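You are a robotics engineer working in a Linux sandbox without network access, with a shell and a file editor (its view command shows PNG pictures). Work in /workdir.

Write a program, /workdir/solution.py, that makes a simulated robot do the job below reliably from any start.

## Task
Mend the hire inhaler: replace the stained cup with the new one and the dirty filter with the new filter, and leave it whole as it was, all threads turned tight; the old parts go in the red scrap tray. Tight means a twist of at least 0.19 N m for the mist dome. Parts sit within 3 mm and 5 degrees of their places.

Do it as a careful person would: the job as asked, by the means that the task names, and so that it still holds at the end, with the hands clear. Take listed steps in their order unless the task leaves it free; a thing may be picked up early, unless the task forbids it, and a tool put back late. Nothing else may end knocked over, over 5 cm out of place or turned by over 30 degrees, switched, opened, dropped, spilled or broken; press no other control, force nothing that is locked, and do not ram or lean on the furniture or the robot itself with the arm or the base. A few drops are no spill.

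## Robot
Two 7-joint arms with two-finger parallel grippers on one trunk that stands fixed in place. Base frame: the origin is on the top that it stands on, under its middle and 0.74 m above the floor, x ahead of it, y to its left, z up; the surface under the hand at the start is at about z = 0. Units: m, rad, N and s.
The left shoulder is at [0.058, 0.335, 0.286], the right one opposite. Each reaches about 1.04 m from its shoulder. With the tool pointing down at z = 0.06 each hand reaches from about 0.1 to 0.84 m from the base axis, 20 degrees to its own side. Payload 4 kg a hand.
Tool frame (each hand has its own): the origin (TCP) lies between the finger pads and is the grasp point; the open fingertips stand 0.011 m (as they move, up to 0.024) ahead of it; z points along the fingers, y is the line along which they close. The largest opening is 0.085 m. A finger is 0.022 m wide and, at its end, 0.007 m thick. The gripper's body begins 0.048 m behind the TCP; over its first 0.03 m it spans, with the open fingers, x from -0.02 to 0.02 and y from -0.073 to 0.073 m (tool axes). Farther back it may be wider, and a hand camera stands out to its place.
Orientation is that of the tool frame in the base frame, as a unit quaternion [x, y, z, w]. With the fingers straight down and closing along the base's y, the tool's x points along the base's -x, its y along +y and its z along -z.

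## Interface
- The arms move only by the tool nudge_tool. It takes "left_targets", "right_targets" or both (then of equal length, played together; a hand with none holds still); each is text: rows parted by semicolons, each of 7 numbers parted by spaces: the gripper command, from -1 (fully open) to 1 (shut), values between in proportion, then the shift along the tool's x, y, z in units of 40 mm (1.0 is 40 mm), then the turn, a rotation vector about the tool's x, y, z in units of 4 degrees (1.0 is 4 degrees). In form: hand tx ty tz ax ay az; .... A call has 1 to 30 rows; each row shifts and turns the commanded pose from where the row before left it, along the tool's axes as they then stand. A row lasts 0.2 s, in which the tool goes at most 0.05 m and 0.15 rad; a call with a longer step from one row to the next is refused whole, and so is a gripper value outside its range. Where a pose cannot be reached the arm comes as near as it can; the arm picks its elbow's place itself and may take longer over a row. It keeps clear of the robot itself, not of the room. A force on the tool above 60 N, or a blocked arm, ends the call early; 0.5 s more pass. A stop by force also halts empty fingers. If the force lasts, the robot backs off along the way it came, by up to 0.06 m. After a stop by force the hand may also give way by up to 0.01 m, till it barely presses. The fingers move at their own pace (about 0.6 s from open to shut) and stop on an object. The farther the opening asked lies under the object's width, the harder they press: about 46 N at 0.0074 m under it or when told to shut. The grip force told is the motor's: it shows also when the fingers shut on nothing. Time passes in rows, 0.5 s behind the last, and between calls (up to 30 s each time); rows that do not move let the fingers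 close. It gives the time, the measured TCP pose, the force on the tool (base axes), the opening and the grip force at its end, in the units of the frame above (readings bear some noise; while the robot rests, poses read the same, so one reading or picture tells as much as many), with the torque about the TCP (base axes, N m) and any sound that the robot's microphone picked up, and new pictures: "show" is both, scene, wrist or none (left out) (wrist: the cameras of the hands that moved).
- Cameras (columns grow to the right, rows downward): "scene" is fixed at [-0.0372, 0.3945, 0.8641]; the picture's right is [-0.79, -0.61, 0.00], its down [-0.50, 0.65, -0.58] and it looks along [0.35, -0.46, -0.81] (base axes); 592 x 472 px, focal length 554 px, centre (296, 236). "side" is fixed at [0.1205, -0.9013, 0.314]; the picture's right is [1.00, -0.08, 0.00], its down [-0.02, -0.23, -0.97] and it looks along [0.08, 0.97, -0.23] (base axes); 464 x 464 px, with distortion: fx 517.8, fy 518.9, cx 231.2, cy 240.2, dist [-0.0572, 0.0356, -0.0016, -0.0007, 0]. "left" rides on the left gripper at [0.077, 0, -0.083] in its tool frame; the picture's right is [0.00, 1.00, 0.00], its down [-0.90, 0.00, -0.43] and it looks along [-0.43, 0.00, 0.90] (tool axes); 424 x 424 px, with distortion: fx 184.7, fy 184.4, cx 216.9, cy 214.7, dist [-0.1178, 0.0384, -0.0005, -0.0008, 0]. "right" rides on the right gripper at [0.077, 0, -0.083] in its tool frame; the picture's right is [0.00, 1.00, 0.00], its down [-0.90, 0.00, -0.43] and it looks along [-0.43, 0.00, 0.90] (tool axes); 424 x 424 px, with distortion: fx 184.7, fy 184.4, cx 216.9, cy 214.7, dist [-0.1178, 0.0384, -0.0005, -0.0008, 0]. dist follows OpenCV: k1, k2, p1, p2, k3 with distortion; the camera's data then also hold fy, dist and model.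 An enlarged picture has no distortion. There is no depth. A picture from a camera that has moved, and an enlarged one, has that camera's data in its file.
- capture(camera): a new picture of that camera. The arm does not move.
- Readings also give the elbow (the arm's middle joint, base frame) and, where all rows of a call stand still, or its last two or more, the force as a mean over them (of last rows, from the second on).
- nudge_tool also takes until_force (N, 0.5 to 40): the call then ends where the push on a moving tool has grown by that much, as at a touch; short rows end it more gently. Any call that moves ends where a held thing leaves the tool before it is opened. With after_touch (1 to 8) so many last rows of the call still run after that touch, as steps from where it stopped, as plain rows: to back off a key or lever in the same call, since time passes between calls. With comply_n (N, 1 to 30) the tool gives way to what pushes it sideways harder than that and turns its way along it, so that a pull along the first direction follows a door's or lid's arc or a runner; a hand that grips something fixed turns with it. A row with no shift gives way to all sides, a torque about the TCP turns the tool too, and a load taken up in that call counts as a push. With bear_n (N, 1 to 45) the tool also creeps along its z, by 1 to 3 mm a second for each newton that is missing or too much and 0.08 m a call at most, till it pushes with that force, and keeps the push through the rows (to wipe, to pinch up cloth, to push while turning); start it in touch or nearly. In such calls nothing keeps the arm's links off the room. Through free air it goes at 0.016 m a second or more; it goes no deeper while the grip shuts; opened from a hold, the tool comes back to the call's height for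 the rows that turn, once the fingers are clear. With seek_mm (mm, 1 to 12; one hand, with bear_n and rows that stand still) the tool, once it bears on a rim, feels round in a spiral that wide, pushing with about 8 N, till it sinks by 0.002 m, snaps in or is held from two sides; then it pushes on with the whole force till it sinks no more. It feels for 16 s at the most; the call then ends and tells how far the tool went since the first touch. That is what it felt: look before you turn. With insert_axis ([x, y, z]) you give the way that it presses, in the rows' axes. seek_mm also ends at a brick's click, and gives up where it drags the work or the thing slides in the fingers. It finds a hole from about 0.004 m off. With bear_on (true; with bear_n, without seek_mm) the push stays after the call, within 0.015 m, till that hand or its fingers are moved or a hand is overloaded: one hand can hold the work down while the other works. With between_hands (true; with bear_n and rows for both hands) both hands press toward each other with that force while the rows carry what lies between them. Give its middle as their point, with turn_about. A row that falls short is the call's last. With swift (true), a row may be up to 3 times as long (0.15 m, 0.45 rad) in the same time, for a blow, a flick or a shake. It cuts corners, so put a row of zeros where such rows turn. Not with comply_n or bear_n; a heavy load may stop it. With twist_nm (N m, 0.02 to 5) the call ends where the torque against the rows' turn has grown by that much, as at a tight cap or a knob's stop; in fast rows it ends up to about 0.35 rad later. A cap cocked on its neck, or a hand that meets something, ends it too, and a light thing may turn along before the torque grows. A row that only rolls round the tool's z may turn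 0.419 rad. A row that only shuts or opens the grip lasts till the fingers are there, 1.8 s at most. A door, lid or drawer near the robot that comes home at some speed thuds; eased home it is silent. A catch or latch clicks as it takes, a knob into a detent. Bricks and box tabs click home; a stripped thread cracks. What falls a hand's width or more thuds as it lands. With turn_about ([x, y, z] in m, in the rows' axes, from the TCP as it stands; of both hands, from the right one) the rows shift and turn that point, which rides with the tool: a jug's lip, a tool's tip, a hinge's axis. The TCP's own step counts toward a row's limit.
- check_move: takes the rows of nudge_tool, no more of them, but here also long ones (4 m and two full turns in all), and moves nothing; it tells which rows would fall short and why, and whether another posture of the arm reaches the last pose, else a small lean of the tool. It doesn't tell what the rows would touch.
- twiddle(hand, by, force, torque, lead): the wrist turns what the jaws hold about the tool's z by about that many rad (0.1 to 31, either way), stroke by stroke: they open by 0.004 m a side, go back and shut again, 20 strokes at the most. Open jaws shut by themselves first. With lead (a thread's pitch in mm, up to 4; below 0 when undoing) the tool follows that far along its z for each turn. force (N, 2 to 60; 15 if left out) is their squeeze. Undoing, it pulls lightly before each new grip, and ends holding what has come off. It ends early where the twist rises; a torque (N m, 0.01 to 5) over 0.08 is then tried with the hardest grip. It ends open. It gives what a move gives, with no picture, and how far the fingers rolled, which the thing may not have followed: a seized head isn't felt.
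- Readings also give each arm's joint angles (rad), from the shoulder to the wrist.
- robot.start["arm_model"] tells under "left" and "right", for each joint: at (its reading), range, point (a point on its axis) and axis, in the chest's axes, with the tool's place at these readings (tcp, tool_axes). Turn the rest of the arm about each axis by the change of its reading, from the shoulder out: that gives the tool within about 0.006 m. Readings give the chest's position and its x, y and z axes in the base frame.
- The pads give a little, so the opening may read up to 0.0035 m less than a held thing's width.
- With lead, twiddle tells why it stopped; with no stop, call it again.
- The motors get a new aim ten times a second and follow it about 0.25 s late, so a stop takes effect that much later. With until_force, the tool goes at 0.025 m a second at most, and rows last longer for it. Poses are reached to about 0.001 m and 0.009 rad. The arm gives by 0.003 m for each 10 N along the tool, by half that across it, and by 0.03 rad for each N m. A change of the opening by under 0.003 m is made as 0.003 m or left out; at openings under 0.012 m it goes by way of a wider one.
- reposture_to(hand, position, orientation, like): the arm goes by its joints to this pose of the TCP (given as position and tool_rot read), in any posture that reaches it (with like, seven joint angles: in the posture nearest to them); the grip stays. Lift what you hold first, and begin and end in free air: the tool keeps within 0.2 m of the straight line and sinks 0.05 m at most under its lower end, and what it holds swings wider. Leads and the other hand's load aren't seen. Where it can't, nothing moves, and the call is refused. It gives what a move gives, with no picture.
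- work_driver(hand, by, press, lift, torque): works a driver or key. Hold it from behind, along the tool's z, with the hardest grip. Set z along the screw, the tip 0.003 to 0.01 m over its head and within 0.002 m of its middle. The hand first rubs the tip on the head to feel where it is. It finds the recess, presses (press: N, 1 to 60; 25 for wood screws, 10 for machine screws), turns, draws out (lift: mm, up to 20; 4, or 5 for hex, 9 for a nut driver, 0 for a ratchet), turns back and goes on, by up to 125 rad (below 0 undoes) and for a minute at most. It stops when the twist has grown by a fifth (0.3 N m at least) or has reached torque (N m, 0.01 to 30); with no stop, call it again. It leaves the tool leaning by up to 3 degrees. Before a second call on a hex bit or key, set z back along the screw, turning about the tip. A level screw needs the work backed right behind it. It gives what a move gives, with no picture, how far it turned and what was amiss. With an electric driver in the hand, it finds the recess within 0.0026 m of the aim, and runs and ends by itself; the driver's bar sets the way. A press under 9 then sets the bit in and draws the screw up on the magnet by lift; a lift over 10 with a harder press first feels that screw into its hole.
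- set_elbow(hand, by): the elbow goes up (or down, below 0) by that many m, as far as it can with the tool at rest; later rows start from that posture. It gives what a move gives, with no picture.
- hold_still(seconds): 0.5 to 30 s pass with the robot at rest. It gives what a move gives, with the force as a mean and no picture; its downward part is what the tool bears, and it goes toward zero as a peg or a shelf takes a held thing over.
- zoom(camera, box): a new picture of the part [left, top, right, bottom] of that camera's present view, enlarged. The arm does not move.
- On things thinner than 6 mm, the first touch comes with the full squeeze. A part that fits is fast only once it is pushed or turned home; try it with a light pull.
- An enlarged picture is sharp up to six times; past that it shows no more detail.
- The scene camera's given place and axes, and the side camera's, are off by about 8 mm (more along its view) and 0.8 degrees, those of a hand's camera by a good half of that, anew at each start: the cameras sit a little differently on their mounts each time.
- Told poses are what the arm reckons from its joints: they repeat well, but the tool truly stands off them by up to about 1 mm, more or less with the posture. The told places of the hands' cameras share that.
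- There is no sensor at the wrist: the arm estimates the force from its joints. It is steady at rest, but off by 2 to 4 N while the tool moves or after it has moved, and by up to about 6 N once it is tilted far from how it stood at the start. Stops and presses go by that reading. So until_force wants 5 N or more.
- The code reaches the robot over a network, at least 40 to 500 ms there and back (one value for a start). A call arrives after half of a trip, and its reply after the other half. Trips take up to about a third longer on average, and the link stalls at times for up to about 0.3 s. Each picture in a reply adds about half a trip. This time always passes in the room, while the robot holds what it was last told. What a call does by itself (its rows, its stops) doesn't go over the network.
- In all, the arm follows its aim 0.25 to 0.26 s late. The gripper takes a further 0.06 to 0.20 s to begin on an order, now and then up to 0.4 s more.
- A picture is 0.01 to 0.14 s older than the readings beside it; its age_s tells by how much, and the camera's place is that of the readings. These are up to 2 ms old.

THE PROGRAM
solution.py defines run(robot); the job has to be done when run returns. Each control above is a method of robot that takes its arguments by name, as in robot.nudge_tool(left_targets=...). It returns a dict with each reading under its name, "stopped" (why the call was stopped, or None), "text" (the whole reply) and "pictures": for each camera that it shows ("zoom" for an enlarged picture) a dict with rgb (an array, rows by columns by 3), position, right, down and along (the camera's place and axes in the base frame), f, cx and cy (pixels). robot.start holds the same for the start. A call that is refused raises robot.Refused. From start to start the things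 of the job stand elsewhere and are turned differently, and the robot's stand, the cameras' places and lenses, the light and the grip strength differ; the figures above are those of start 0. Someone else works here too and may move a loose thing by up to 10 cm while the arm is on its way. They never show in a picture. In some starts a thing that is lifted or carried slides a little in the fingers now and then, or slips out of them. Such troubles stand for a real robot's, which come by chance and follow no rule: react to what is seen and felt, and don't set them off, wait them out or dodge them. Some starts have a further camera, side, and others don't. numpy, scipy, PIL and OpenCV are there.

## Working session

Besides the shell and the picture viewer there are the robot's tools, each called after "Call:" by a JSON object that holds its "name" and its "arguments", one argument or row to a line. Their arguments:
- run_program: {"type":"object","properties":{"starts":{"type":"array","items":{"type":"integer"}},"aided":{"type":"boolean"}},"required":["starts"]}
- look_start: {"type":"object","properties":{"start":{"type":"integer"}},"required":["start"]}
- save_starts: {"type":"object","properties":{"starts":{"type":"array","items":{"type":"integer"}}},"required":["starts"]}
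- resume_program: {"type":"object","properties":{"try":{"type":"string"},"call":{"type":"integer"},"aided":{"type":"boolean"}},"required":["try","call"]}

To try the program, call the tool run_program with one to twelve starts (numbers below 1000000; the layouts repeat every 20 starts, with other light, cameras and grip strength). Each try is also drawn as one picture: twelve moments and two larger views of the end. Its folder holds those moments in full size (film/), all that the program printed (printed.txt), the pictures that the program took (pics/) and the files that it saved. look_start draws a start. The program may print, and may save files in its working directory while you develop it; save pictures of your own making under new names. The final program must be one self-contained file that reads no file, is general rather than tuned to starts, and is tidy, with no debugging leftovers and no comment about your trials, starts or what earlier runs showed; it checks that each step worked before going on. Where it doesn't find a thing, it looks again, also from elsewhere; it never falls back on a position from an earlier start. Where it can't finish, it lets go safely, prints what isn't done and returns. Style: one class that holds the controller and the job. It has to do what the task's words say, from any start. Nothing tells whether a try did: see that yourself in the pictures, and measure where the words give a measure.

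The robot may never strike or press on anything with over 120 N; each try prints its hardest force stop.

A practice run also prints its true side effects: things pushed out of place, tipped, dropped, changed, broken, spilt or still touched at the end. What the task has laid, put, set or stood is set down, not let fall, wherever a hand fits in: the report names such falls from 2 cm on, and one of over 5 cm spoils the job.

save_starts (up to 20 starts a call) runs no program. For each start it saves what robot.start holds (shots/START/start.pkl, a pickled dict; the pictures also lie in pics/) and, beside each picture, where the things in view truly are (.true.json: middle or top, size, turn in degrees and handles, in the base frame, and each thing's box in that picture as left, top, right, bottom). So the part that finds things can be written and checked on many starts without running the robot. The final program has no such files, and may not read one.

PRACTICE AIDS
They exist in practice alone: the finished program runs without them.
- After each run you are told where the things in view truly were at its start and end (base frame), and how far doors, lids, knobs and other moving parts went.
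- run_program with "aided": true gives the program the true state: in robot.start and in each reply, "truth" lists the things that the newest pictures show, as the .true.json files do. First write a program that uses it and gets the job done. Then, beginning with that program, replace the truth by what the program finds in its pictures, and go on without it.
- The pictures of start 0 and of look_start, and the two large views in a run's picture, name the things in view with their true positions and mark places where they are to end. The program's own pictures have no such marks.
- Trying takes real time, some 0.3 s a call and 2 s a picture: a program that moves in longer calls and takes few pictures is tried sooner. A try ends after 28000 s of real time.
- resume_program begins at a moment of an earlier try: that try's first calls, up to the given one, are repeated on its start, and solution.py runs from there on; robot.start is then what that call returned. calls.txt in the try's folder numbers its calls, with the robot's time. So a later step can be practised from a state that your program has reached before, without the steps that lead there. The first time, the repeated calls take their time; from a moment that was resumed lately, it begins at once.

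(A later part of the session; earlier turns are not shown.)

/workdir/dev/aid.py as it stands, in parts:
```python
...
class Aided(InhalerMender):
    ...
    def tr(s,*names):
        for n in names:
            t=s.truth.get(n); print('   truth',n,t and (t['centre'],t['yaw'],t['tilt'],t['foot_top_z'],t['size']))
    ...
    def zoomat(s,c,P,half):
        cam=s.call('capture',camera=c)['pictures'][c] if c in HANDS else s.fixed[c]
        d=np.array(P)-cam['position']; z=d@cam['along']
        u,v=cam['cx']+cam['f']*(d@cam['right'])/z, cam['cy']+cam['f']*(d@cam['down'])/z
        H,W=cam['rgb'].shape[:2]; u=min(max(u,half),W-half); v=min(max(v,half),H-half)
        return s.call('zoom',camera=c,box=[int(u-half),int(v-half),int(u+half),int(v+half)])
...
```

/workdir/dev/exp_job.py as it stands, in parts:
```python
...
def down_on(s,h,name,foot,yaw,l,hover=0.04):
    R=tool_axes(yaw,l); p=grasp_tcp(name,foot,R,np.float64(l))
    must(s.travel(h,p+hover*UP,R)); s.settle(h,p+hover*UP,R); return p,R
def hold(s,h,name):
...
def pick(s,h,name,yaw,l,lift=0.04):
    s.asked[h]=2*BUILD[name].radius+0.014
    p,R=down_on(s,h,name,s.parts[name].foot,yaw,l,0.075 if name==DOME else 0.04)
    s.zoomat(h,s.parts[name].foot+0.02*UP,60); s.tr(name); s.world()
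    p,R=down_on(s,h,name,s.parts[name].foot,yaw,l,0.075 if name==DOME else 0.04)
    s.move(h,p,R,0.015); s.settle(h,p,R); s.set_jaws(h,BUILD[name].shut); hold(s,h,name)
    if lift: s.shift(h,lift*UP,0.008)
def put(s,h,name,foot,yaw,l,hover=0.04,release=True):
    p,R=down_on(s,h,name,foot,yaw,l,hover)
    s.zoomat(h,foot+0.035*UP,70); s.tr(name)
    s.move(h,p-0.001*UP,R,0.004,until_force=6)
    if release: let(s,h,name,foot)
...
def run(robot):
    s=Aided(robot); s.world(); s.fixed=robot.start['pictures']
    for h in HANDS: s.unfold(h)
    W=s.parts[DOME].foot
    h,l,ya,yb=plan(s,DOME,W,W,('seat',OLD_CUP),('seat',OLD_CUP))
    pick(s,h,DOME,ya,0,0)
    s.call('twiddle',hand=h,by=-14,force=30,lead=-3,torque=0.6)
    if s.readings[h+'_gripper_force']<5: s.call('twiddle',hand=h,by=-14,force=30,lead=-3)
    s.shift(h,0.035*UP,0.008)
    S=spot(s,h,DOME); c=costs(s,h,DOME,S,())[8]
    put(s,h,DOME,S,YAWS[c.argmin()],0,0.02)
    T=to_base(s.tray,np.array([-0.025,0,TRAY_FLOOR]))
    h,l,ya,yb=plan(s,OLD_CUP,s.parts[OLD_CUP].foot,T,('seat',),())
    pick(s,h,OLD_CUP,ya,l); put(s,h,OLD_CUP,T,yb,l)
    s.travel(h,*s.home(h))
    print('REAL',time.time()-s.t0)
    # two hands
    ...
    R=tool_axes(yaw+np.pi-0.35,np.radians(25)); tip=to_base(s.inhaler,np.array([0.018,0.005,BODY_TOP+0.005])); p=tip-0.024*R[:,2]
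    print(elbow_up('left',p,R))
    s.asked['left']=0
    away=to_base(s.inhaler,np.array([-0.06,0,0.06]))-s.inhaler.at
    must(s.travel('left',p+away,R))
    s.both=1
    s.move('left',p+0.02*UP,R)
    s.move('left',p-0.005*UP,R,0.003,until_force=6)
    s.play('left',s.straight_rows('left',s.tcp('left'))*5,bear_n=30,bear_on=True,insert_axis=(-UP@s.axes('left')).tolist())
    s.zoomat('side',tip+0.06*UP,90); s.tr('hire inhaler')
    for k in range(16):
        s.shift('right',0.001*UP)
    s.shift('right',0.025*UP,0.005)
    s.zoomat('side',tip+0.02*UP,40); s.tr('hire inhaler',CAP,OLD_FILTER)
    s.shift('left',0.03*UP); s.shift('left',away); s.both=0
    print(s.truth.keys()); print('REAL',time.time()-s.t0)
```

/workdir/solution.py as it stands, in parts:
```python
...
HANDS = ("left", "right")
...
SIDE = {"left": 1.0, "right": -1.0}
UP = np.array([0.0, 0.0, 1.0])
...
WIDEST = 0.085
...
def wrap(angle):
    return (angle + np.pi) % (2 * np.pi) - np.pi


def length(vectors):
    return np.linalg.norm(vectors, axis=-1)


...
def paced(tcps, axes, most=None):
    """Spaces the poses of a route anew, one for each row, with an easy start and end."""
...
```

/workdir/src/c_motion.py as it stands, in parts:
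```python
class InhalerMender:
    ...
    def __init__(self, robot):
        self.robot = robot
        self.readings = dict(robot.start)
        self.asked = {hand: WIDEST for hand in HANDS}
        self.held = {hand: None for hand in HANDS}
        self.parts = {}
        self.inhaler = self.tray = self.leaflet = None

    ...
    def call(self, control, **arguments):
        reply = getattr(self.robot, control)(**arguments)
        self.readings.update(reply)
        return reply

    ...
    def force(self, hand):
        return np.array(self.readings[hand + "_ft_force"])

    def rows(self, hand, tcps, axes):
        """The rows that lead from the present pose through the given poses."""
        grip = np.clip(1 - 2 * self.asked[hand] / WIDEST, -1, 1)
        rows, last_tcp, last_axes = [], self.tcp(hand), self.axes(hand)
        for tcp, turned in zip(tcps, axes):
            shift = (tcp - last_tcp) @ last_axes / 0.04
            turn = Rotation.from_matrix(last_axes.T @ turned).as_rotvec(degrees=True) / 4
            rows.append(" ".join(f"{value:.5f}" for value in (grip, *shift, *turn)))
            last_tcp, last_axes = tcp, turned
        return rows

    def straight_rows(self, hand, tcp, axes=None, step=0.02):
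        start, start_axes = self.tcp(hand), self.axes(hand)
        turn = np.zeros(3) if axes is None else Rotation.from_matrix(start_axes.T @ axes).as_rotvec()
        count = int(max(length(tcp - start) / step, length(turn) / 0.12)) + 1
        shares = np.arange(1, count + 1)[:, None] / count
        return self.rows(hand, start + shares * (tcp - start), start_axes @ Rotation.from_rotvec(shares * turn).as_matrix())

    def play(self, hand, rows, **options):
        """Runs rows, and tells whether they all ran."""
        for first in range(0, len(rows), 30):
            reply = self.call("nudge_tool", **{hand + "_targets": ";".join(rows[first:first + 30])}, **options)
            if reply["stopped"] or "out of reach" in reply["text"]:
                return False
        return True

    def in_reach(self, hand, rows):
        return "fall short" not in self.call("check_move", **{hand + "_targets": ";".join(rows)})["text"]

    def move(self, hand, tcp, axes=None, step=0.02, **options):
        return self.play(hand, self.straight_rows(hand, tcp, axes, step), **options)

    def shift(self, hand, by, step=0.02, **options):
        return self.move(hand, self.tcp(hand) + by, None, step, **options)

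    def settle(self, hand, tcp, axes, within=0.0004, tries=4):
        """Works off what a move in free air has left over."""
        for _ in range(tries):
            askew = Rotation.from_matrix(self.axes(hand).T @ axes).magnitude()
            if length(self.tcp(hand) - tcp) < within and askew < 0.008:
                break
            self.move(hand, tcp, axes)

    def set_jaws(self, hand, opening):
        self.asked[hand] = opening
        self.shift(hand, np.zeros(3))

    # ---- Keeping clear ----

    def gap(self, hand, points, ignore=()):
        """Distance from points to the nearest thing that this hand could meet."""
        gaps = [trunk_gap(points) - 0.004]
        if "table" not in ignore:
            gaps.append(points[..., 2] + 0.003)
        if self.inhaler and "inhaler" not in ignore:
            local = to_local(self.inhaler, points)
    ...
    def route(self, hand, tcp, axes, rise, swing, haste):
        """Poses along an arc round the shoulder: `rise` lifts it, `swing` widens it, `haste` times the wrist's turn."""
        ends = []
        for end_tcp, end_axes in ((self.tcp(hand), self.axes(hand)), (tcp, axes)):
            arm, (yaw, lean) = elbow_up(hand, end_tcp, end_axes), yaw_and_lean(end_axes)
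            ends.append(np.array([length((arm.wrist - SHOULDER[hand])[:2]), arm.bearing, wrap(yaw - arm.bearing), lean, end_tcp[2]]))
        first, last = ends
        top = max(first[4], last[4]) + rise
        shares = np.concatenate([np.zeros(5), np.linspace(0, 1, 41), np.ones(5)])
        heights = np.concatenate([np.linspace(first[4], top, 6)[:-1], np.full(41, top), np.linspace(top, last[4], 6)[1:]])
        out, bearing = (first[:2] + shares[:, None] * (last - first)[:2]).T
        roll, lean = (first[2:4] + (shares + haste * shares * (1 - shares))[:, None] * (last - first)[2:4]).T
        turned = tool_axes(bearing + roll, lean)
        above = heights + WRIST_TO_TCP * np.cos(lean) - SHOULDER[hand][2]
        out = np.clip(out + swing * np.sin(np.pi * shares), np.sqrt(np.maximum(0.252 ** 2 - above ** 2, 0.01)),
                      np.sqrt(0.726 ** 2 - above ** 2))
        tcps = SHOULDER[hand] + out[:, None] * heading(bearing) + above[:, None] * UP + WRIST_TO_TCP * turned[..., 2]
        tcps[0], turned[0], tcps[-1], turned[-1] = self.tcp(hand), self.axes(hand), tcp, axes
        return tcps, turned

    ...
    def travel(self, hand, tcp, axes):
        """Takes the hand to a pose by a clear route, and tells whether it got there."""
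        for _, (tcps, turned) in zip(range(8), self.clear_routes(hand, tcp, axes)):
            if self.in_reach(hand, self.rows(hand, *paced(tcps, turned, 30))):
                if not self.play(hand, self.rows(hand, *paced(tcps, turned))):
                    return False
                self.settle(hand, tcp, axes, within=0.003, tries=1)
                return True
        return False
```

Call:
{"name": "run_program", "arguments": {
  "starts": [7],
  "aided": true
}}

```text
start 7: the program ran to its end; ended at 76 s after 56 calls; force stops 0; side effects: none; picture: runs/011_start7/film.png
truly, at the start (base frame, m): new cup middle [0.322, 0.211, 0.019], turned 177.0 degrees; new filter middle [0.219, 0.026, 0.014], turned -50.0 degrees; mist dome middle [0.314, 0.074, 0.09], turned -75.0 degrees; mouthpiece middle [0.314, 0.074, 0.126], turned -75.0 degrees; filter cap middle [0.341, -0.028, 0.071], turned -75.0 degrees; stained cup middle [0.314, 0.074, 0.071], turned -75.0 degrees; red scrap tray top [0.37, -0.248, 0.004], turned -98.0 degrees; scrap tray middle [0.37, -0.248, 0.014], turned -98.0 degrees; wash bottle middle [0.697, -0.338, 0.105], turned -100.0 degrees; leaflet middle [0.55, 0.07, 0.133], turned -71.0 degrees; sea salt spray box middle [0.49, 0.503, 0.075], turned -79.0 degrees; sea salt spray box middle [0.463, 0.584, 0.075], turned -72.0 degrees; hire inhaler middle [0.32, 0.029, 0.037], turned -75.0 degrees
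truly, at the end (base frame, m): new cup middle [0.322, 0.211, 0.019], turned 177.0 degrees; new filter middle [0.219, 0.026, 0.014], turned -50.0 degrees; mist dome middle [0.314, 0.074, 0.09], turned -75.0 degrees; mouthpiece middle [0.314, 0.074, 0.126], turned -75.0 degrees; filter cap middle [0.341, -0.028, 0.071], turned -75.0 degrees; stained cup middle [0.314, 0.074, 0.071], turned -75.0 degrees; red scrap tray top [0.37, -0.248, 0.004], turned -98.0 degrees; hire inhaler middle [0.32, 0.029, 0.037], turned -75.0 degrees; scrap tray middle [0.37, -0.248, 0.014], turned -98.0 degrees; leaflet middle [0.55, 0.07, 0.133], turned -71.0 degrees; sea salt spray box middle [0.49, 0.503, 0.075], turned -79.0 degrees; sea salt spray box middle [0.463, 0.584, 0.075], turned -72.0 degrees; wash bottle middle [0.697, -0.338, 0.105], turned -100.0 degrees
76, 0.777, -0.845] [0.1, 0.1, -0.9] [-0.04, 0.21, -0.03]
[0. 0. 1.] 1 -1 {'until_force': 6} err mm [-0.   0.9  0.1] rot mrad [ 4. -4. -4.] [0.346, 0.339, -0.396, 2.063, 0.178, 0.773, -0.846] [-0.1, 0.2, 0.2] [-0.07, 0.19, -0.04]
[0. 0. 1.] 1 -1 {'until_force': 6} err mm [-0.   0.7  0.1] rot mrad [ 4. -4. -4.] [0.346, 0.34, -0.394, 2.065, 0.18, 0.77, -0.848] [-0.7, 0.5, 0.4] [-0.1, 0.1, -0.02]
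[0. 0. 1.] 1 -1 {'until_force': 6} err mm [-0.1  0.8  0.2] rot mrad [ 4. -4. -4.] [0.347, 0.342, -0.394, 2.066, 0.182, 0.766, -0.85] [0.0, 0.3, 2.2] [-0.08, 0.14, -0.09]
[0. 0. 1.] 1 -1 {'until_force': 6} err mm [-0.1  0.7  0.1] rot mrad [ 4. -4. -2.] [0.349, 0.346, -0.393, 2.068, 0.182, 0.763, -0.85] [0.3, 0.2, 2.5] [-0.03, 0.14, -0.01]
[0. 0. 1.] 1 -1 {'until_force': 6} err mm [-0.1  0.9 -0. ] rot mrad [ 4. -4. -2.] [0.349, 0.347, -0.393, 2.07, 0.183, 0.759, -0.852] [0.3, 0.3, 2.3] [-0.07, 0.18, 0.0]
[0. 0. 1.] 1 -1 {'until_force': 6} err mm [-0.2  0.8  0.2] rot mrad [ 4. -4. -2.] [0.351, 0.349, -0.391, 2.07, 0.185, 0.756, -0.853] [0.5, 0.2, 1.7] [-0.07, 0.19, -0.03]
[0. 0. 1.] 1 -1 {'until_force': 6} err mm [-0.1  0.9 -0. ] rot mrad [ 4. -4. -2.] [0.351, 0.351, -0.391, 2.072, 0.187, 0.752, -0.855] [0.3, 0.5, 1.0] [-0.12, 0.12, -0.01]
[0. 0. 1.] 1 -1 {'until_force': 6} err mm [-0.4  1.  -0.1] rot mrad [ 4. -4. -2.] [0.353, 0.353, -0.389, 2.073, 0.187, 0.749, -0.855] [0.4, 0.4, 1.4] [-0.16, 0.11, -0.01]
[0. 0. 0.] 1 0 {} err mm [-0.5  1.  -0.1] rot mrad [ 4. -4. -4.] [0.353, 0.353, -0.389, 2.073, 0.187, 0.749, -0.855] [0.1, 0.4, 1.3] [-0.16, 0.07, -0.01]
[0. 0. 0.] 1 0 {} err mm [-0.5  1.  -0.1] rot mrad [ 4. -4. -2.] [0.353, 0.353, -0.389, 2.073, 0.187, 0.749, -0.855] [0.2, 0.5, 1.3] [-0.18, 0.09, -0.01]
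[0. 0. 0.] 1 -1 {} err mm [-0.5  1.  -0.1] rot mrad [ 4. -4. -2.] [0.353, 0.353, -0.389, 2.073, 0.187, 0.747, -0.855] [0.2, 0.5, 1.2] [-0.19, 0.09, -0.01]
[0. 0. 0.] 1 0.2 {} err mm [-0.5  1.  -0.2] rot mrad [ 4. -4. -2.] [0.353, 0.353, -0.389, 2.073, 0.187, 0.747, -0.857] [0.4, 0.3, 1.3] [-0.16, 0.12, -0.01]
[0. 0. 0.] 5 -1 {} err mm [-0.5  1.1 -0.2] rot mrad [ 4. -4. -2.] [0.353, 0.353, -0.389, 2.073, 0.187, 0.747, -0.857] [0.1, 0.5, 1.2] [-0.17, 0.08, -0.01]
[0. 0. 0.] 5 -1 {} err mm [-0.5  1.1 -0.2] rot mrad [ 4. -4. -2.] [0.353, 0.353, -0.389, 2.073, 0.187, 0.747, -0.857] [0.2, 0.4, 1.1] [-0.17, 0.09, -0.01]
[0. 0. 0.] 5 -1 {} err mm [-0.5  1.1 -0.2] rot mrad [ 4. -4. -2.] [0.353, 0.353, -0.389, 2.073, 0.187, 0.747, -0.857] [0.2, 0.5, 1.2] [-0.18, 0.09, -0.01]
```

```bash
cd /workdir; cat runs/011_start7/printed.txt | head -42 | cut -c1-170
```

```text
 nudg t=1.3 r p=[ 0.4935 -0.2275  0.3798] y=180.0 l=0.1 F=[0.6, 0.9, 0.3] T=[-0.07, 0.19, 0.0] o=0.0851 gf=0.1 q=[-0.4, 0.5, -1.1, 1.2, 0.4, 1.7, 2.5]  
 repo t=9.6 r p=[ 0.4202 -0.5037  0.38  ] y=-25.9 l=-0.1 F=[1.7, 1.9, 0.7] T=[-0.23, 0.39, 0.25] o=0.0851 gf=0.1 q=[-0.5, 0.2, -0.0, 1.4, 0.0, 1.5, -0.0]  
 nudg t=15.7 r p=[ 0.3288 -0.1207  0.1505] y=0.2 l=0.2 F=[0.4, -0.5, 1.9] T=[-0.08, 0.07, 0.12] o=0.0851 gf=0.0 q=[0.3, 0.3, -0.4, 2.1, 0.2, 0.8, -0.8]  
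[0. 0. 0.] 1 -1 {} err mm [0.1 0.  0.5] rot mrad [ 4. -4. -4.] [0.335, 0.332, -0.401, 2.07, 0.176, 0.773, -0.841] [0.6, -0.7, 1.7] [-0.04, 0.08, 0.11]
[0. 0. 0.] 1 -1 {} err mm [0.1 0.  0.4] rot mrad [ 4. -4. -4.] [0.335, 0.332, -0.401, 2.07, 0.176, 0.773, -0.841] [0.7, -0.9, 1.8] [-0.02, 0.11, 0.11]
[0. 0. 0.] 1 -1 {} err mm [0.1 0.  0.4] rot mrad [ 4. -4. -4.] [0.335, 0.332, -0.401, 2.07, 0.176, 0.773, -0.841] [0.6, -0.7, 1.9] [-0.04, 0.1, 0.11]
[0.001 0.    0.   ] 1 -1 {} err mm [0.1 0.  0.4] rot mrad [ 4. -4. -4.] [0.335, 0.332, -0.401, 2.07, 0.176, 0.773, -0.841] [0.5, -0.9, 1.8] [0.0, 0.09, 0.11]
[0.001 0.    0.   ] 1 -1 {} err mm [0.1 0.  0.4] rot mrad [ 4. -4. -4.] [0.335, 0.332, -0.401, 2.07, 0.176, 0.773, -0.841] [0.6, -0.8, 1.8] [-0.02, 0.1, 0.11]
[0.001 0.    0.   ] 1 -1 {} err mm [0.1 0.  0.4] rot mrad [ 4. -4. -4.] [0.335, 0.332, -0.401, 2.07, 0.176, 0.773, -0.841] [0.6, -0.8, 1.8] [-0.02, 0.09, 0.11]
[0.001 0.    0.   ] 1 -1 {} err mm [0.1 0.  0.4] rot mrad [ 4. -4. -4.] [0.335, 0.332, -0.401, 2.07, 0.176, 0.773, -0.841] [0.6, -0.7, 1.7] [-0.03, 0.09, 0.11]
[0.1 0.  0. ] 1 -1 {} err mm [-0.   0.   0.4] rot mrad [ 4. -4. -4.] [0.335, 0.332, -0.401, 2.07, 0.176, 0.773, -0.841] [0.7, -0.9, 1.9] [-0.01, 0.11, 0.11]
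[0.1 0.  0. ] 1 -1 {} err mm [-0.1  0.   0.4] rot mrad [ 4. -4. -4.] [0.335, 0.332, -0.401, 2.07, 0.176, 0.773, -0.841] [0.4, -0.7, 1.7] [-0.03, 0.05, 0.11]
[0.1 0.  0. ] 1 -1 {} err mm [-0.2  0.   0.4] rot mrad [ 4. -4. -4.] [0.335, 0.332, -0.401, 2.07, 0.176, 0.773, -0.841] [0.5, -0.6, 1.7] [-0.04, 0.07, 0.12]
[0.1 0.  0. ] 1 -1 {} err mm [0.1 0.8 0.3] rot mrad [ 4. -4. -4.] [0.337, 0.333, -0.401, 2.066, 0.176, 0.775, -0.841] [0.6, -1.1, 1.8] [0.02, 0.11, 0.07]
[0.1 0.  0. ] 1 -1 {} err mm [-0.   0.8  0.3] rot mrad [ 4. -4. -4.] [0.337, 0.333, -0.401, 2.066, 0.176, 0.775, -0.841] [0.7, -1.0, 1.8] [0.01, 0.13, 0.08]
[0.1 0.  0. ] 1 -1 {} err mm [-0.1  0.8  0.3] rot mrad [ 4. -4. -4.] [0.337, 0.333, -0.401, 2.066, 0.176, 0.775, -0.841] [0.6, -0.7, 1.9] [-0.03, 0.12, 0.07]
[0.1 0.  0. ] 1 -1 {} err mm [-0.2  0.8  0.3] rot mrad [ 4. -4. -4.] [0.337, 0.333, -0.401, 2.066, 0.176, 0.775, -0.841] [0.4, -1.0, 1.8] [0.01, 0.09, 0.07]
[0.1 0.  0. ] 1 -1 {} err mm [-0.3  0.8  0.3] rot mrad [ 4. -4. -4.] [0.337, 0.333, -0.401, 2.066, 0.176, 0.775, -0.841] [0.8, -1.2, 1.9] [0.04, 0.13, 0.07]
[0.1 0.  0. ] 1 -1 {} err mm [-0.4  0.8  0.3] rot mrad [ 4. -4. -4.] [0.337, 0.333, -0.401, 2.066, 0.176, 0.775, -0.841] [0.6, -1.0, 2.0] [0.01, 0.12, 0.07]
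[0.1 0.  0. ] 1 -1 {} err mm [-0.5  0.8  0.3] rot mrad [ 4. -4. -4.] [0.337, 0.333, -0.401, 2.066, 0.176, 0.775, -0.841] [0.6, -0.8, 1.8] [-0.01, 0.11, 0.07]
[0.1 0.  0. ] 1 -1 {} err mm [0.6 0.4 0.5] rot mrad [ 4. -4. -2.] [0.333, 0.333, -0.4, 2.066, 0.176, 0.775, -0.84] [0.1, 0.2, 0.8] [-0.12, 0.05, 0.08]
[0.1 0.  0. ] 1 -1 {} err mm [0.4 0.4 0.4] rot mrad [ 4. -4. -4.] [0.335, 0.333, -0.4, 2.066, 0.176, 0.775, -0.84] [0.2, 0.1, 0.9] [-0.11, 0.06, 0.08]
[0.1 0.  0. ] 1 -1 {} err mm [0.3 0.4 0.5] rot mrad [ 4. -4. -4.] [0.335, 0.333, -0.4, 2.066, 0.176, 0.775, -0.84] [0.1, 0.3, 0.8] [-0.13, 0.06, 0.09]
[0.1 0.  0. ] 1 -1 {} err mm [0.2 0.4 0.5] rot mrad [ 4. -4. -4.] [0.335, 0.333, -0.4, 2.066, 0.176, 0.775, -0.84] [0.1, 0.1, 0.8] [-0.11, 0.05, 0.09]
[ 0.  -0.3  0. ] 1 -1 {} err mm [0.2 0.1 0.5] rot mrad [ 4. -4. -4.] [0.335, 0.333, -0.4, 2.066, 0.176, 0.775, -0.84] [0.1, 0.0, 0.8] [-0.1, 0.05, 0.08]
[ 0.  -0.3  0. ] 1 -1 {} err mm [0.5 0.7 0.4] rot mrad [ 4. -4. -4.] [0.337, 0.335, -0.4, 2.063, 0.178, 0.777, -0.841] [0.1, 0.1, 0.8] [-0.12, 0.04, 0.11]
[ 0.  -0.3  0. ] 1 -1 {} err mm [0.5 0.4 0.3] rot mrad [ 4. -4. -4.] [0.337, 0.335, -0.4, 2.063, 0.178, 0.775, -0.841] [0.2, -0.1, 0.6] [-0.1, 0.04, 0.11]
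[ 0.  -0.3  0. ] 1 -1 {} err mm [-0.5  0.4  0.5] rot mrad [ 4. -4. -4.] [0.339, 0.335, -0.4, 2.065, 0.178, 0.775, -0.843] [0.4, 0.4, 0.6] [-0.17, 0.09, 0.08]
[ 0.  -0.3  0. ] 1 -1 {} err mm [-0.4  0.1  0.5] rot mrad [ 4. -4. -4.] [0.339, 0.335, -0.4, 2.065, 0.178, 0.775, -0.843] [0.4, 0.3, 1.1] [-0.15, 0.09, 0.08]
[ 0.  -0.3  0. ] 1 -1 {} err mm [0.1 0.8 0.5] rot mrad [ 4. -4. -4.] [0.34, 0.337, -0.4, 2.061, 0.178, 0.777, -0.845] [0.5, 0.5, 0.4] [-0.13, 0.16, 0.05]
[ 0.  -0.3  0. ] 1 -1 {} err mm [0.1 0.5 0.5] rot mrad [ 4. -4. -4.] [0.34, 0.337, -0.4, 2.061, 0.178, 0.777, -0.845] [0.4, 0.3, 0.2] [-0.1, 0.14, 0.05]
[ 0.  -0.3  0. ] 1 -1 {} err mm [0.1 0.1 0.5] rot mrad [ 4. -4. -4.] [0.34, 0.337, -0.4, 2.061, 0.178, 0.777, -0.845] [0.7, 0.6, 0.3] [-0.14, 0.2, 0.06]
[0. 0. 5.] 1 -1 {} err mm [0.1 0.4 0.3] rot mrad [ 4. -4. -2.] [0.346, 0.347, -0.396, 2.07, 0.185, 0.759, -0.852] [0.5, 0.1, 2.1] [-0.1, 0.17, 0.06]
[ 0.  0. -5.] 1 -1 {} err mm [0.4 0.7 0.4] rot mrad [ 4. -2. -4.] [0.342, 0.337, -0.4, 2.061, 0.178, 0.775, -0.846] [0.0, 1.1, -0.2] [-0.16, 0.06, 0.08]
[0. 0. 5.] 1 -1 {} err mm [-0.1  0.2  0.3] rot mrad [ 4. -4. -2.] [0.346, 0.346, -0.394, 2.07, 0.183, 0.761, -0.85] [0.6, 1.1, 1.8] [-0.08, 0.16, 0.01]
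[ 0.  0. -5.] 1 -1 {} err mm [-0.2 -0.1  0.1] rot mrad [ 4. -2. -4.] [0.34, 0.335, -0.398, 2.063, 0.178, 0.775, -0.845] [1.2, 1.1, 0.8] [-0.09, 0.29, -0.02]
[0. 0. 5.] 1 -1 {} err mm [0.1 0.3 0.7] rot mrad [ 4. -4. -2.] [0.346, 0.346, -0.394, 2.068, 0.183, 0.761, -0.85] [0.5, 0.3, 2.1] [-0.03, 0.21, 0.06]
[ 0.  0. -5.] 1 -1 {} err mm [0.3 1.  0.5] rot mrad [ 4. -2. -4.] [0.344, 0.337, -0.398, 2.061, 0.178, 0.777, -0.845] [0.4, 1.4, -0.6] [-0.24, 0.19, 0.0]
[0. 0. 5.] 1 -1 {} err mm [-0.2  0.2  0.2] rot mrad [ 4. -4. -2.] [0.347, 0.347, -0.393, 2.07, 0.183, 0.759, -0.85] [0.7, 1.0, 1.2] [-0.19, 0.27, 0.09]
[ 0.  0. -5.] 1 -1 {} err mm [0.1 0.8 0.5] rot mrad [ 4. -2. -4.] [0.344, 0.335, -0.398, 2.061, 0.176, 0.777, -0.845] [0.1, 0.1, -0.9] [-0.04, 0.21, -0.03]
[0. 0. 1.] 1 -1 {'until_force': 6} err mm [-0.   0.9  0.1] rot mrad [ 4. -4. -4.] [0.346, 0.339, -0.396, 2.063, 0.178, 0.773, -0.846] [-0.1, 0.2, 0.2] [-0.07, 0.19, -0.04
[0. 0. 1.] 1 -1 {'until_force': 6} err mm [-0.   0.7  0.1] rot mrad [ 4. -4. -4.] [0.346, 0.34, -0.394, 2.065, 0.18, 0.77, -0.848] [-0.7, 0.5, 0.4] [-0.1, 0.1, -0.02]
```

```bash
cd /workdir; python3 - <<'E'
s=open('src/c_motion.py').read()
a=s.index("    def rows(self"); b=s.index("    # ---- Keeping clear")
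s=s[:a]+'''    def rows(self, hand, tcps, axes):
        """The rows that lead from the commanded pose through the given poses."""
        grip = np.clip(1 - 2 * self.asked[hand] / WIDEST, -1, 1)
        rows, (last_tcp, last_axes) = [], self.aim[hand]
        for tcp, turned in zip(tcps, axes):
            shift = (tcp - last_tcp) @ last_axes / 0.04
            turn = Rotation.from_matrix(last_axes.T @ turned).as_rotvec(degrees=True) / 4
            rows.append(" ".join(f"{value:.5f}" for value in (grip, *shift, *turn)))
            last_tcp, last_axes = tcp, turned
        return rows

    def reckon(self, hand, trust=1.0):
        """Draws the reckoned command toward the measured pose, which scatters round it by half a millimetre."""
        tcp, axes = self.aim[hand]
        turn = Rotation.from_matrix(axes.T @ self.axes(hand)).as_rotvec()
        self.aim[hand] = tcp + trust * (self.tcp(hand) - tcp), axes @ Rotation.from_rotvec(trust * turn).as_matrix()

    def follow(self, hand, tcps, axes, **options):
        """Goes through poses, one to a row, and tells whether it got to the last."""
        rows, way = self.rows(hand, tcps, axes), length(tcps[-1] - self.aim[hand][0])
        for first in range(0, len(rows), 30):
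            reply = self.call("nudge_tool", **{hand + "_targets": ";".join(rows[first:first + 30])}, **options)
            if reply["stopped"] or "out of reach" in reply["text"]:
                self.reckon(hand)
                return False
        self.aim[hand] = tcps[-1], axes[-1]
        if length(self.force(hand)) < 5 or way > 0.02:
            self.reckon(hand, np.clip(way / 0.2, 0.3, 1.0))
        return True

    def in_reach(self, hand, tcps, axes):
        rows = ";".join(self.rows(hand, tcps, axes))
        return "fall short" not in self.call("check_move", **{hand + "_targets": rows})["text"]

    def line(self, hand, tcp, axes=None, step=0.02):
        start, start_axes = self.aim[hand]
        turn = np.zeros(3) if axes is None else Rotation.from_matrix(start_axes.T @ axes).as_rotvec()
        count = int(max(length(tcp - start) / step, length(turn) / 0.12) - 1e-6) + 1
        shares = np.arange(1, count + 1)[:, None] / count
        return start + shares * (tcp - start), start_axes @ Rotation.from_rotvec(shares * turn).as_matrix()

    def move(self, hand, tcp, axes=None, step=0.02, **options):
        return self.follow(hand, *self.line(hand, tcp, axes, step), **options)

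    def shift(self, hand, by, step=0.02, **options):
        return self.move(hand, self.aim[hand][0] + by, None, step, **options)

    def stay(self, hand, rows, **options):
        tcp, axes = self.aim[hand]
        return self.follow(hand, [tcp] * rows, [axes] * rows, **options)

    def set_jaws(self, hand, opening):
        self.asked[hand] = opening
        self.stay(hand, 1)

'''+s[b:]
s=s.replace("        self.held = {","        self.aim = {hand: (self.tcp(hand), self.axes(hand)) for hand in HANDS}\n        self.held = {")
s=s.replace("        first, last = ends\n","""        first, last = ends
        rolled = -SIDE[hand] * self.readings[hand + "_joint angles"][6]
        first[2] = rolled + wrap(first[2] - rolled)
""")
a=s.index("            if self.in_reach(hand, self.rows")
s=s[:a]+'''            if self.in_reach(hand, *paced(tcps, turned, 30)):
                return self.follow(hand, *paced(tcps, turned))
        return False
'''
open('src/c_motion.py','w').write(s)
s=open('dev/aid.py').read()
s+="        s.reckon(h)\n"
open('dev/aid.py','w').write(s)
s=open('dev/exp_job.py').read()
s=s.replace("s.settle(h,p+hover*UP,R); ","").replace("s.settle(h,p,R); ","s.move(h,p,R); ")
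s=s.replace("    s.shift(h,0.035*UP,0.008)","    s.reckon(h); s.shift(h,0.035*UP,0.008)")
s=s.replace("s.play('left',s.straight_rows('left',s.tcp('left'))*5,","s.stay('left',5,")
s=s.replace("    s.zoomat(h,foot+0.035*UP,70); s.tr(name)\n","    s.move(h,p+(hover-0.005)*UP,R); s.zoomat(h,foot+0.035*UP,70); s.tr(name)\n")
open('dev/exp_job.py','w').write(s)
E
cat src/*.py dev/aid.py dev/exp_job.py > solution.py
```

```text
(no output)
```

Call:
{"name": "run_program", "arguments": {
  "starts": [7,1,16],
  "aided": true
}}

```text
start 7: the program ran to its end; ended at 201 s after 98 calls; force stops 0; side effects: hi hood is still touched; picture: runs/012_start7/film.png
truly, at the start (base frame, m): new cup middle [0.322, 0.211, 0.019], turned 177.0 degrees; new filter middle [0.219, 0.026, 0.014], turned -50.0 degrees; mist dome middle [0.314, 0.074, 0.09], turned -75.0 degrees; mouthpiece middle [0.314, 0.074, 0.126], turned -75.0 degrees; filter cap middle [0.341, -0.028, 0.071], turned -75.0 degrees; stained cup middle [0.314, 0.074, 0.071], turned -75.0 degrees; red scrap tray top [0.37, -0.248, 0.004], turned -98.0 degrees; scrap tray middle [0.37, -0.248, 0.014], turned -98.0 degrees; wash bottle middle [0.697, -0.338, 0.105], turned -100.0 degrees; leaflet middle [0.55, 0.07, 0.133], turned -71.0 degrees; sea salt spray box middle [0.49, 0.503, 0.075], turned -79.0 degrees; sea salt spray box middle [0.463, 0.584, 0.075], turned -72.0 degrees; hire inhaler middle [0.32, 0.029, 0.037], turned -75.0 degrees
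truly, at the end (base frame, m): new cup middle [0.322, 0.211, 0.019], turned 177.0 degrees; new filter middle [0.219, 0.026, 0.014], turned -50.0 degrees; mist dome middle [0.14, 0.09, 0.028], turned -56.0 degrees; mouthpiece middle [0.14, 0.09, 0.064], turned -56.0 degrees; filter cap middle [0.341, -0.027, 0.111], turned -75.0 degrees; stained cup middle [0.373, -0.223, 0.023], turned -85.0 degrees; dirty filter middle [0.341, -0.027, 0.066], turned -75.0 degrees; red scrap tray top [0.37, -0.248, 0.004], turned -98.0 degrees; hire inhaler middle [0.321, 0.029, 0.037], turned -75.0 degrees; leaflet middle [0.55, 0.07, 0.133], turned -71.0 degrees; scrap tray middle [0.37, -0.248, 0.014], turned -98.0 degrees
98 ] y=-74.9 l=10.0 F=[0.9, 0.6, 0.6] T=[-0.03, 0.12, 0.13] o=0.034 gf=39.8 q=[0.7, 0.5, -0.1, 2.0, -0.2, 0.6, -1.8]  
 nudg t=192.8 l p=[0.3323 0.0245 0.0781] y=85.1 l=25.1 F=[-4.5, 4.0, 28.7] T=[0.3, -0.05, 0.07] o=0.0 gf=29.4 q=[0.1, 0.6, -0.6, 2.2, -0.2, 0.2, -1.8]  
 nudg t=192.8 r p=[ 0.3417 -0.0298  0.0993] y=-74.9 l=10.0 F=[0.5, 0.6, 0.3] T=[-0.07, 0.06, 0.18] o=0.034 gf=40.2 q=[0.7, 0.5, -0.1, 2.0, -0.2, 0.6, -1.8]  
 nudg t=193.8 l p=[0.3323 0.0245 0.0781] y=85.1 l=25.1 F=[-4.4, 4.1, 29.0] T=[0.32, -0.04, 0.06] o=0.0 gf=29.8 q=[0.1, 0.6, -0.6, 2.2, -0.2, 0.2, -1.8]  
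 nudg t=193.8 r p=[ 0.3417 -0.0297  0.1004] y=-74.9 l=10.0 F=[0.1, 0.9, -0.4] T=[-0.12, -0.06, 0.22] o=0.034 gf=40.3 q=[0.7, 0.5, -0.1, 2.0, -0.2, 0.6, -1.8]  
 nudg t=194.9 l p=[0.3323 0.0245 0.0781] y=85.1 l=25.1 F=[-4.4, 4.1, 28.7] T=[0.3, -0.04, 0.06] o=0.0 gf=29.7 q=[0.1, 0.6, -0.6, 2.2, -0.2, 0.2, -1.8]  
 nudg t=194.9 r p=[ 0.3417 -0.0296  0.1012] y=-74.9 l=10.0 F=[0.5, 0.8, -0.9] T=[-0.09, -0.03, 0.26] o=0.034 gf=39.7 q=[0.7, 0.5, -0.0, 2.0, -0.2, 0.6, -1.8]  
 nudg t=196.8 l p=[0.3323 0.0245 0.0781] y=85.1 l=25.1 F=[-4.6, 4.2, 28.8] T=[0.3, -0.05, 0.08] o=0.0 gf=30.1 q=[0.1, 0.6, -0.6, 2.2, -0.2, 0.2, -1.8]  
 nudg t=196.8 r p=[ 0.3419 -0.03    0.1254] y=-75.1 l=10.0 F=[0.1, 0.4, -0.3] T=[0.02, 0.05, 0.18] o=0.034 gf=40.0 q=[0.7, 0.4, -0.0, 2.0, -0.2, 0.7, -1.8]  
   truth hire inhaler ([0.321, 0.029, 0.037], -75.0, 0, [0.0, 0.074], [0.21, 0.13, 0.074])
   truth filter cap ([0.341, -0.027, 0.111], -75.0, 0, [0.096, 0.127], [0.034, 0.034, 0.031])
   truth dirty filter ([0.341, -0.027, 0.066], -75.0, 0, [0.052, 0.08], [0.017, 0.017, 0.028])
 nudg t=198.6 l p=[0.3316 0.0245 0.0968] y=85.1 l=24.9 F=[0.9, 0.4, 0.5] T=[0.11, 0.07, -0.13] o=0.0 gf=28.9 q=[0.1, 0.6, -0.6, 2.2, -0.3, 0.2, -1.8]  
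 nudg t=198.6 r p=[ 0.3418 -0.03    0.1252] y=-75.1 l=10.0 F=[0.2, 0.6, -0.3] T=[-0.01, 0.06, 0.18] o=0.034 gf=40.2 q=[0.7, 0.4, -0.0, 2.0, -0.2, 0.7, -1.8]  
 nudg t=200.4 l p=[0.316  0.0818 0.1572] y=85.2 l=25.1 F=[-0.6, 0.8, 0.4] T=[0.08, -0.07, -0.04] o=0.0 gf=29.5 q=[-0.2, 0.4, -0.8, 2.2, -0.3, 0.5, -1.7]  
 nudg t=200.4 r p=[ 0.3417 -0.03    0.1251] y=-75.1 l=10.0 F=[0.1, 0.5, -0.2] T=[0.0, 0.05, 0.17] o=0.034 gf=39.8 q=[0.7, 0.4, -0.0, 2.0, -0.2, 0.7, -1.8]  
dict_keys(['new cup', 'new filter', 'mist dome', 'mouthpiece', 'filter cap', 'stained cup', 'red scrap tray', 'scrap tray', 'wash bottle', 'leaflet', 'sea salt spray box', 'hire inhaler', 'dirty filter'])
REAL 257.77235198020935

start 1: the program crashed; ended at 135 s after 70 calls; force stops 0; side effects: hi hood is still touched; picture: runs/012_start1/film.png
truly, at the start (base frame, m): new cup middle [0.159, 0.318, 0.019], turned 54.0 degrees; new filter middle [0.35, 0.206, 0.014], turned -47.0 degrees; mist dome middle [0.331, 0.111, 0.09], turned -90.0 degrees; mouthpiece middle [0.331, 0.111, 0.126], turned -90.0 degrees; filter cap middle [0.331, 0.006, 0.071], turned -90.0 degrees; stained cup middle [0.331, 0.111, 0.071], turned -90.0 degrees; red scrap tray top [0.225, -0.201, 0.004], turned -58.0 degrees; leaflet middle [0.561, 0.208, 0.133], turned -92.0 degrees; hire inhaler middle [0.326, 0.066, 0.037], turned -90.0 degrees; sea salt spray box middle [0.611, 0.482, 0.075], turned -94.0 degrees; scrap tray middle [0.225, -0.201, 0.014], turned -58.0 degrees; sea salt spray box middle [0.604, 0.567, 0.075], turned -87.0 degrees
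truly, at the end (base frame, m): new cup middle [0.159, 0.318, 0.019], turned 54.0 degrees; new filter middle [0.35, 0.206, 0.014], turned -47.0 degrees; mist dome middle [0.159, 0.05, 0.028], turned -88.0 degrees; mouthpiece middle [0.159, 0.05, 0.064], turned -88.0 degrees; filter cap middle [0.331, 0.006, 0.071], turned -90.0 degrees; stained cup middle [0.212, -0.18, 0.023], turned -67.0 degrees; red scrap tray top [0.225, -0.201, 0.004], turned -58.0 degrees; hire inhaler middle [0.326, 0.066, 0.037], turned -90.0 degrees; scrap tray middle [0.225, -0.201, 0.014], turned -58.0 degrees; leaflet middle [0.561, 0.208, 0.133], turned -92.0 degrees; sea salt spray box middle [0.611, 0.482, 0.075], turned -94.0 degrees; sea salt spray box middle [0.604, 0.567, 0.075], turned -87.0 degrees
nudg t=133.4 r p=[0.3309 0.0029 0.0847] y=-90.1 l=9.8 F=[-2.9, -0.6, 0.3] T=[0.04, 0.0, 0.02] o=0.0338 gf=38.9 q=[0.7, 0.5, -0.2, 2.0, -0.0, 0.5, -2.4]  
namespace(joints=array([ 0.4381,  0.5578,  0.    ,  2.1577, -0.8904,  0.5723, -0.8636]), room=np.float64(0.5048112141770313), elbow=array([0.2618, 0.2355, 0.6432]), wrist=array([0.3793, 0.1804, 0.3573]), bearing=np.float64(-0.4381216241799804))
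   check ['left hand would fall short: row 6, 7, 8, 10 (row 6: joint 6 at its end (1 is at the shoulder); short by 0.017 m and 0.0 rad; another posture of the arm reaches the last pose)']
   check ['left hand would fall short: row 6, 7, 8, 9, 10, 11, 12, 13, 14, 15, 16, 17, 18, 19 (row 6: joint 6 at its end (1 is at the shoulder); short by 0.018 m and 0.0 rad; another posture of the arm reaches the last pose)']
   check ['left hand would fall short: row 6, 7, 8, 9, 10, 11, 12, 13, 14, 15, 16, 17, 18, 19 (row 6: joint 6 at its end (1 is at the shoulder); short by 0.017 m and 0.0 rad; another posture of the arm reaches the last pose)']
   check ['left hand would fall short: row 6, 7, 8, 9, 11 (row 6: joint 6 at its end (1 is at the shoulder); short by 0.01 m and 0.035 rad; another posture of the arm reaches the last pose)']
   check ['left hand would fall short: row 6, 7, 10, 12 (row 6: joint 6 at its end (1 is at the shoulder); short by 0.011 m and 0.035 rad; another posture of the arm reaches the last pose)']
   check ['left hand would fall short: row 6, 7, 8, 9, 11 (row 6: joint 6 at its end (1 is at the shoulder); short by 0.027 m and 0.0 rad; another posture of the arm reaches the last pose)']
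   check ['left hand would fall short: row 6, 7, 11, 12, 13 (row 6: joint 6 at its end (1 is at the shoulder); short by 0.037 m and 0.0 rad; another posture of the arm reaches the last pose)']
   check ['left hand would fall short: row 10 (row 10: joint 6 at its end (1 is at the shoulder); short by 0.033 m and 0.087 rad; another posture of the arm reaches the last pose)']
Traceback (most recent call last):
  File "solution.py", line 471, in run
    must(s.travel('left',p+away,R))
    ~~~~^^^^^^^^^^^^^^^^^^^^^^^^^^^
  File "solution.py", line 427, in must
    if not x: raise RuntimeError('failed')
              ^^^^^^^^^^^^^^^^^^^^^^^^^^^^
RuntimeError: failed

start 16: the program crashed; ended at 127 s after 70 calls; force stops 0; side effects: hi hood is still touched; picture: runs/012_start16/film.png
truly, at the start (base frame, m): new cup middle [0.304, 0.248, 0.019], turned -126.0 degrees; new filter middle [0.236, 0.146, 0.014], turned 84.0 degrees; mist dome middle [0.401, -0.059, 0.09], turned -83.0 degrees; mouthpiece middle [0.401, -0.059, 0.126], turned -83.0 degrees; filter cap middle [0.415, -0.163, 0.071], turned -83.0 degrees; stained cup middle [0.401, -0.059, 0.071], turned -83.0 degrees; red scrap tray top [0.285, -0.321, 0.004], turned -81.0 degrees; hire inhaler middle [0.402, -0.104, 0.037], turned -83.0 degrees; leaflet middle [0.604, 0.036, 0.133], turned -76.0 degrees; scrap tray middle [0.285, -0.321, 0.014], turned -81.0 degrees
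truly, at the end (base frame, m): new cup middle [0.304, 0.248, 0.019], turned -126.0 degrees; new filter middle [0.236, 0.146, 0.014], turned 84.0 degrees; mist dome middle [0.38, 0.089, 0.028], turned -73.0 degrees; mouthpiece middle [0.38, 0.089, 0.064], turned -73.0 degrees; filter cap middle [0.415, -0.163, 0.071], turned -83.0 degrees; stained cup middle [0.28, -0.297, 0.023], turned -153.0 degrees; red scrap tray top [0.285, -0.321, 0.004], turned -81.0 degrees; hire inhaler middle [0.402, -0.104, 0.037], turned -83.0 degrees; scrap tray middle [0.285, -0.321, 0.014], turned -81.0 degrees; leaflet middle [0.604, 0.036, 0.133], turned -76.0 degrees; leaflet middle [0.475, 0.734, 0.133], turned -173.0 degrees
-1.6]  
 nudg t=126.2 r p=[ 0.4163 -0.1654  0.085 ] y=-83.0 l=10.1 F=[2.9, 0.5, -0.5] T=[-0.16, 0.07, -0.15] o=0.0339 gf=45.1 q=[0.2, 0.5, -0.2, 2.0, -0.2, 0.6, -1.6]  
namespace(joints=array([ 0.6892,  0.7508,  0.    ,  1.6732, -0.6946,  0.6325, -1.4809]), room=np.float64(0.6026810691269406), elbow=array([0.2816, 0.1474, 0.5938]), wrist=array([0.441 , 0.016 , 0.3573]), bearing=np.float64(-0.6892353743980415))
   check ['left hand would fall short: row 6, 7, 8, 10 (row 6: joint 6 at its end (1 is at the shoulder); short by 0.044 m and 0.0 rad; another posture of the arm reaches the last pose)']
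   check ['left hand would fall short: row 5, 6, 7, 8, 9, 10, 11, 12, 13, 14, 15, 16, 17, 18, 19 (row 5: joint 6 at its end (1 is at the shoulder); short by 0.007 m and 0.0 rad; another posture of the arm reaches the last pose)']
   check ['left hand would fall short: row 6, 7, 8, 9, 10, 11, 12, 13, 14, 15, 16, 17, 18, 19, 20 (row 6: joint 6 at its end (1 is at the shoulder); short by 0.045 m and 0.0 rad; another posture of the arm reaches the last pose)']
   check ['left hand would fall short: row 6, 7, 8, 10 (row 6: joint 6 at its end (1 is at the shoulder); short by 0.044 m and 0.0 rad; another posture of the arm reaches the last pose)']
   check ['left hand would fall short: row 6, 7, 9 (row 6: joint 6 at its end (1 is at the shoulder); short by 0.045 m and 0.0 rad; another posture of the arm reaches the last pose)']
   check ['left hand would fall short: row 6, 7, 8, 10 (row 6: joint 6 at its end (1 is at the shoulder); short by 0.044 m and 0.0 rad; another posture of the arm reaches the last pose)']
   check ['left hand would fall short: row 5, 6, 10 (row 5: joint 6 at its end (1 is at the shoulder); short by 0.01 m and 0.0 rad; another posture of the arm reaches the last pose)']
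   check ['left hand would fall short: row 8, 10 (row 8: joint 6 at its end (1 is at the shoulder); short by 0.029 m and 0.07 rad; another posture of the arm reaches the last pose)']
Traceback (most recent call last):
  File "solution.py", line 471, in run
    must(s.travel('left',p+away,R))
    ~~~~^^^^^^^^^^^^^^^^^^^^^^^^^^^
  File "solution.py", line 427, in must
    if not x: raise RuntimeError('failed')
              ^^^^^^^^^^^^^^^^^^^^^^^^^^^^
RuntimeError: failed
```

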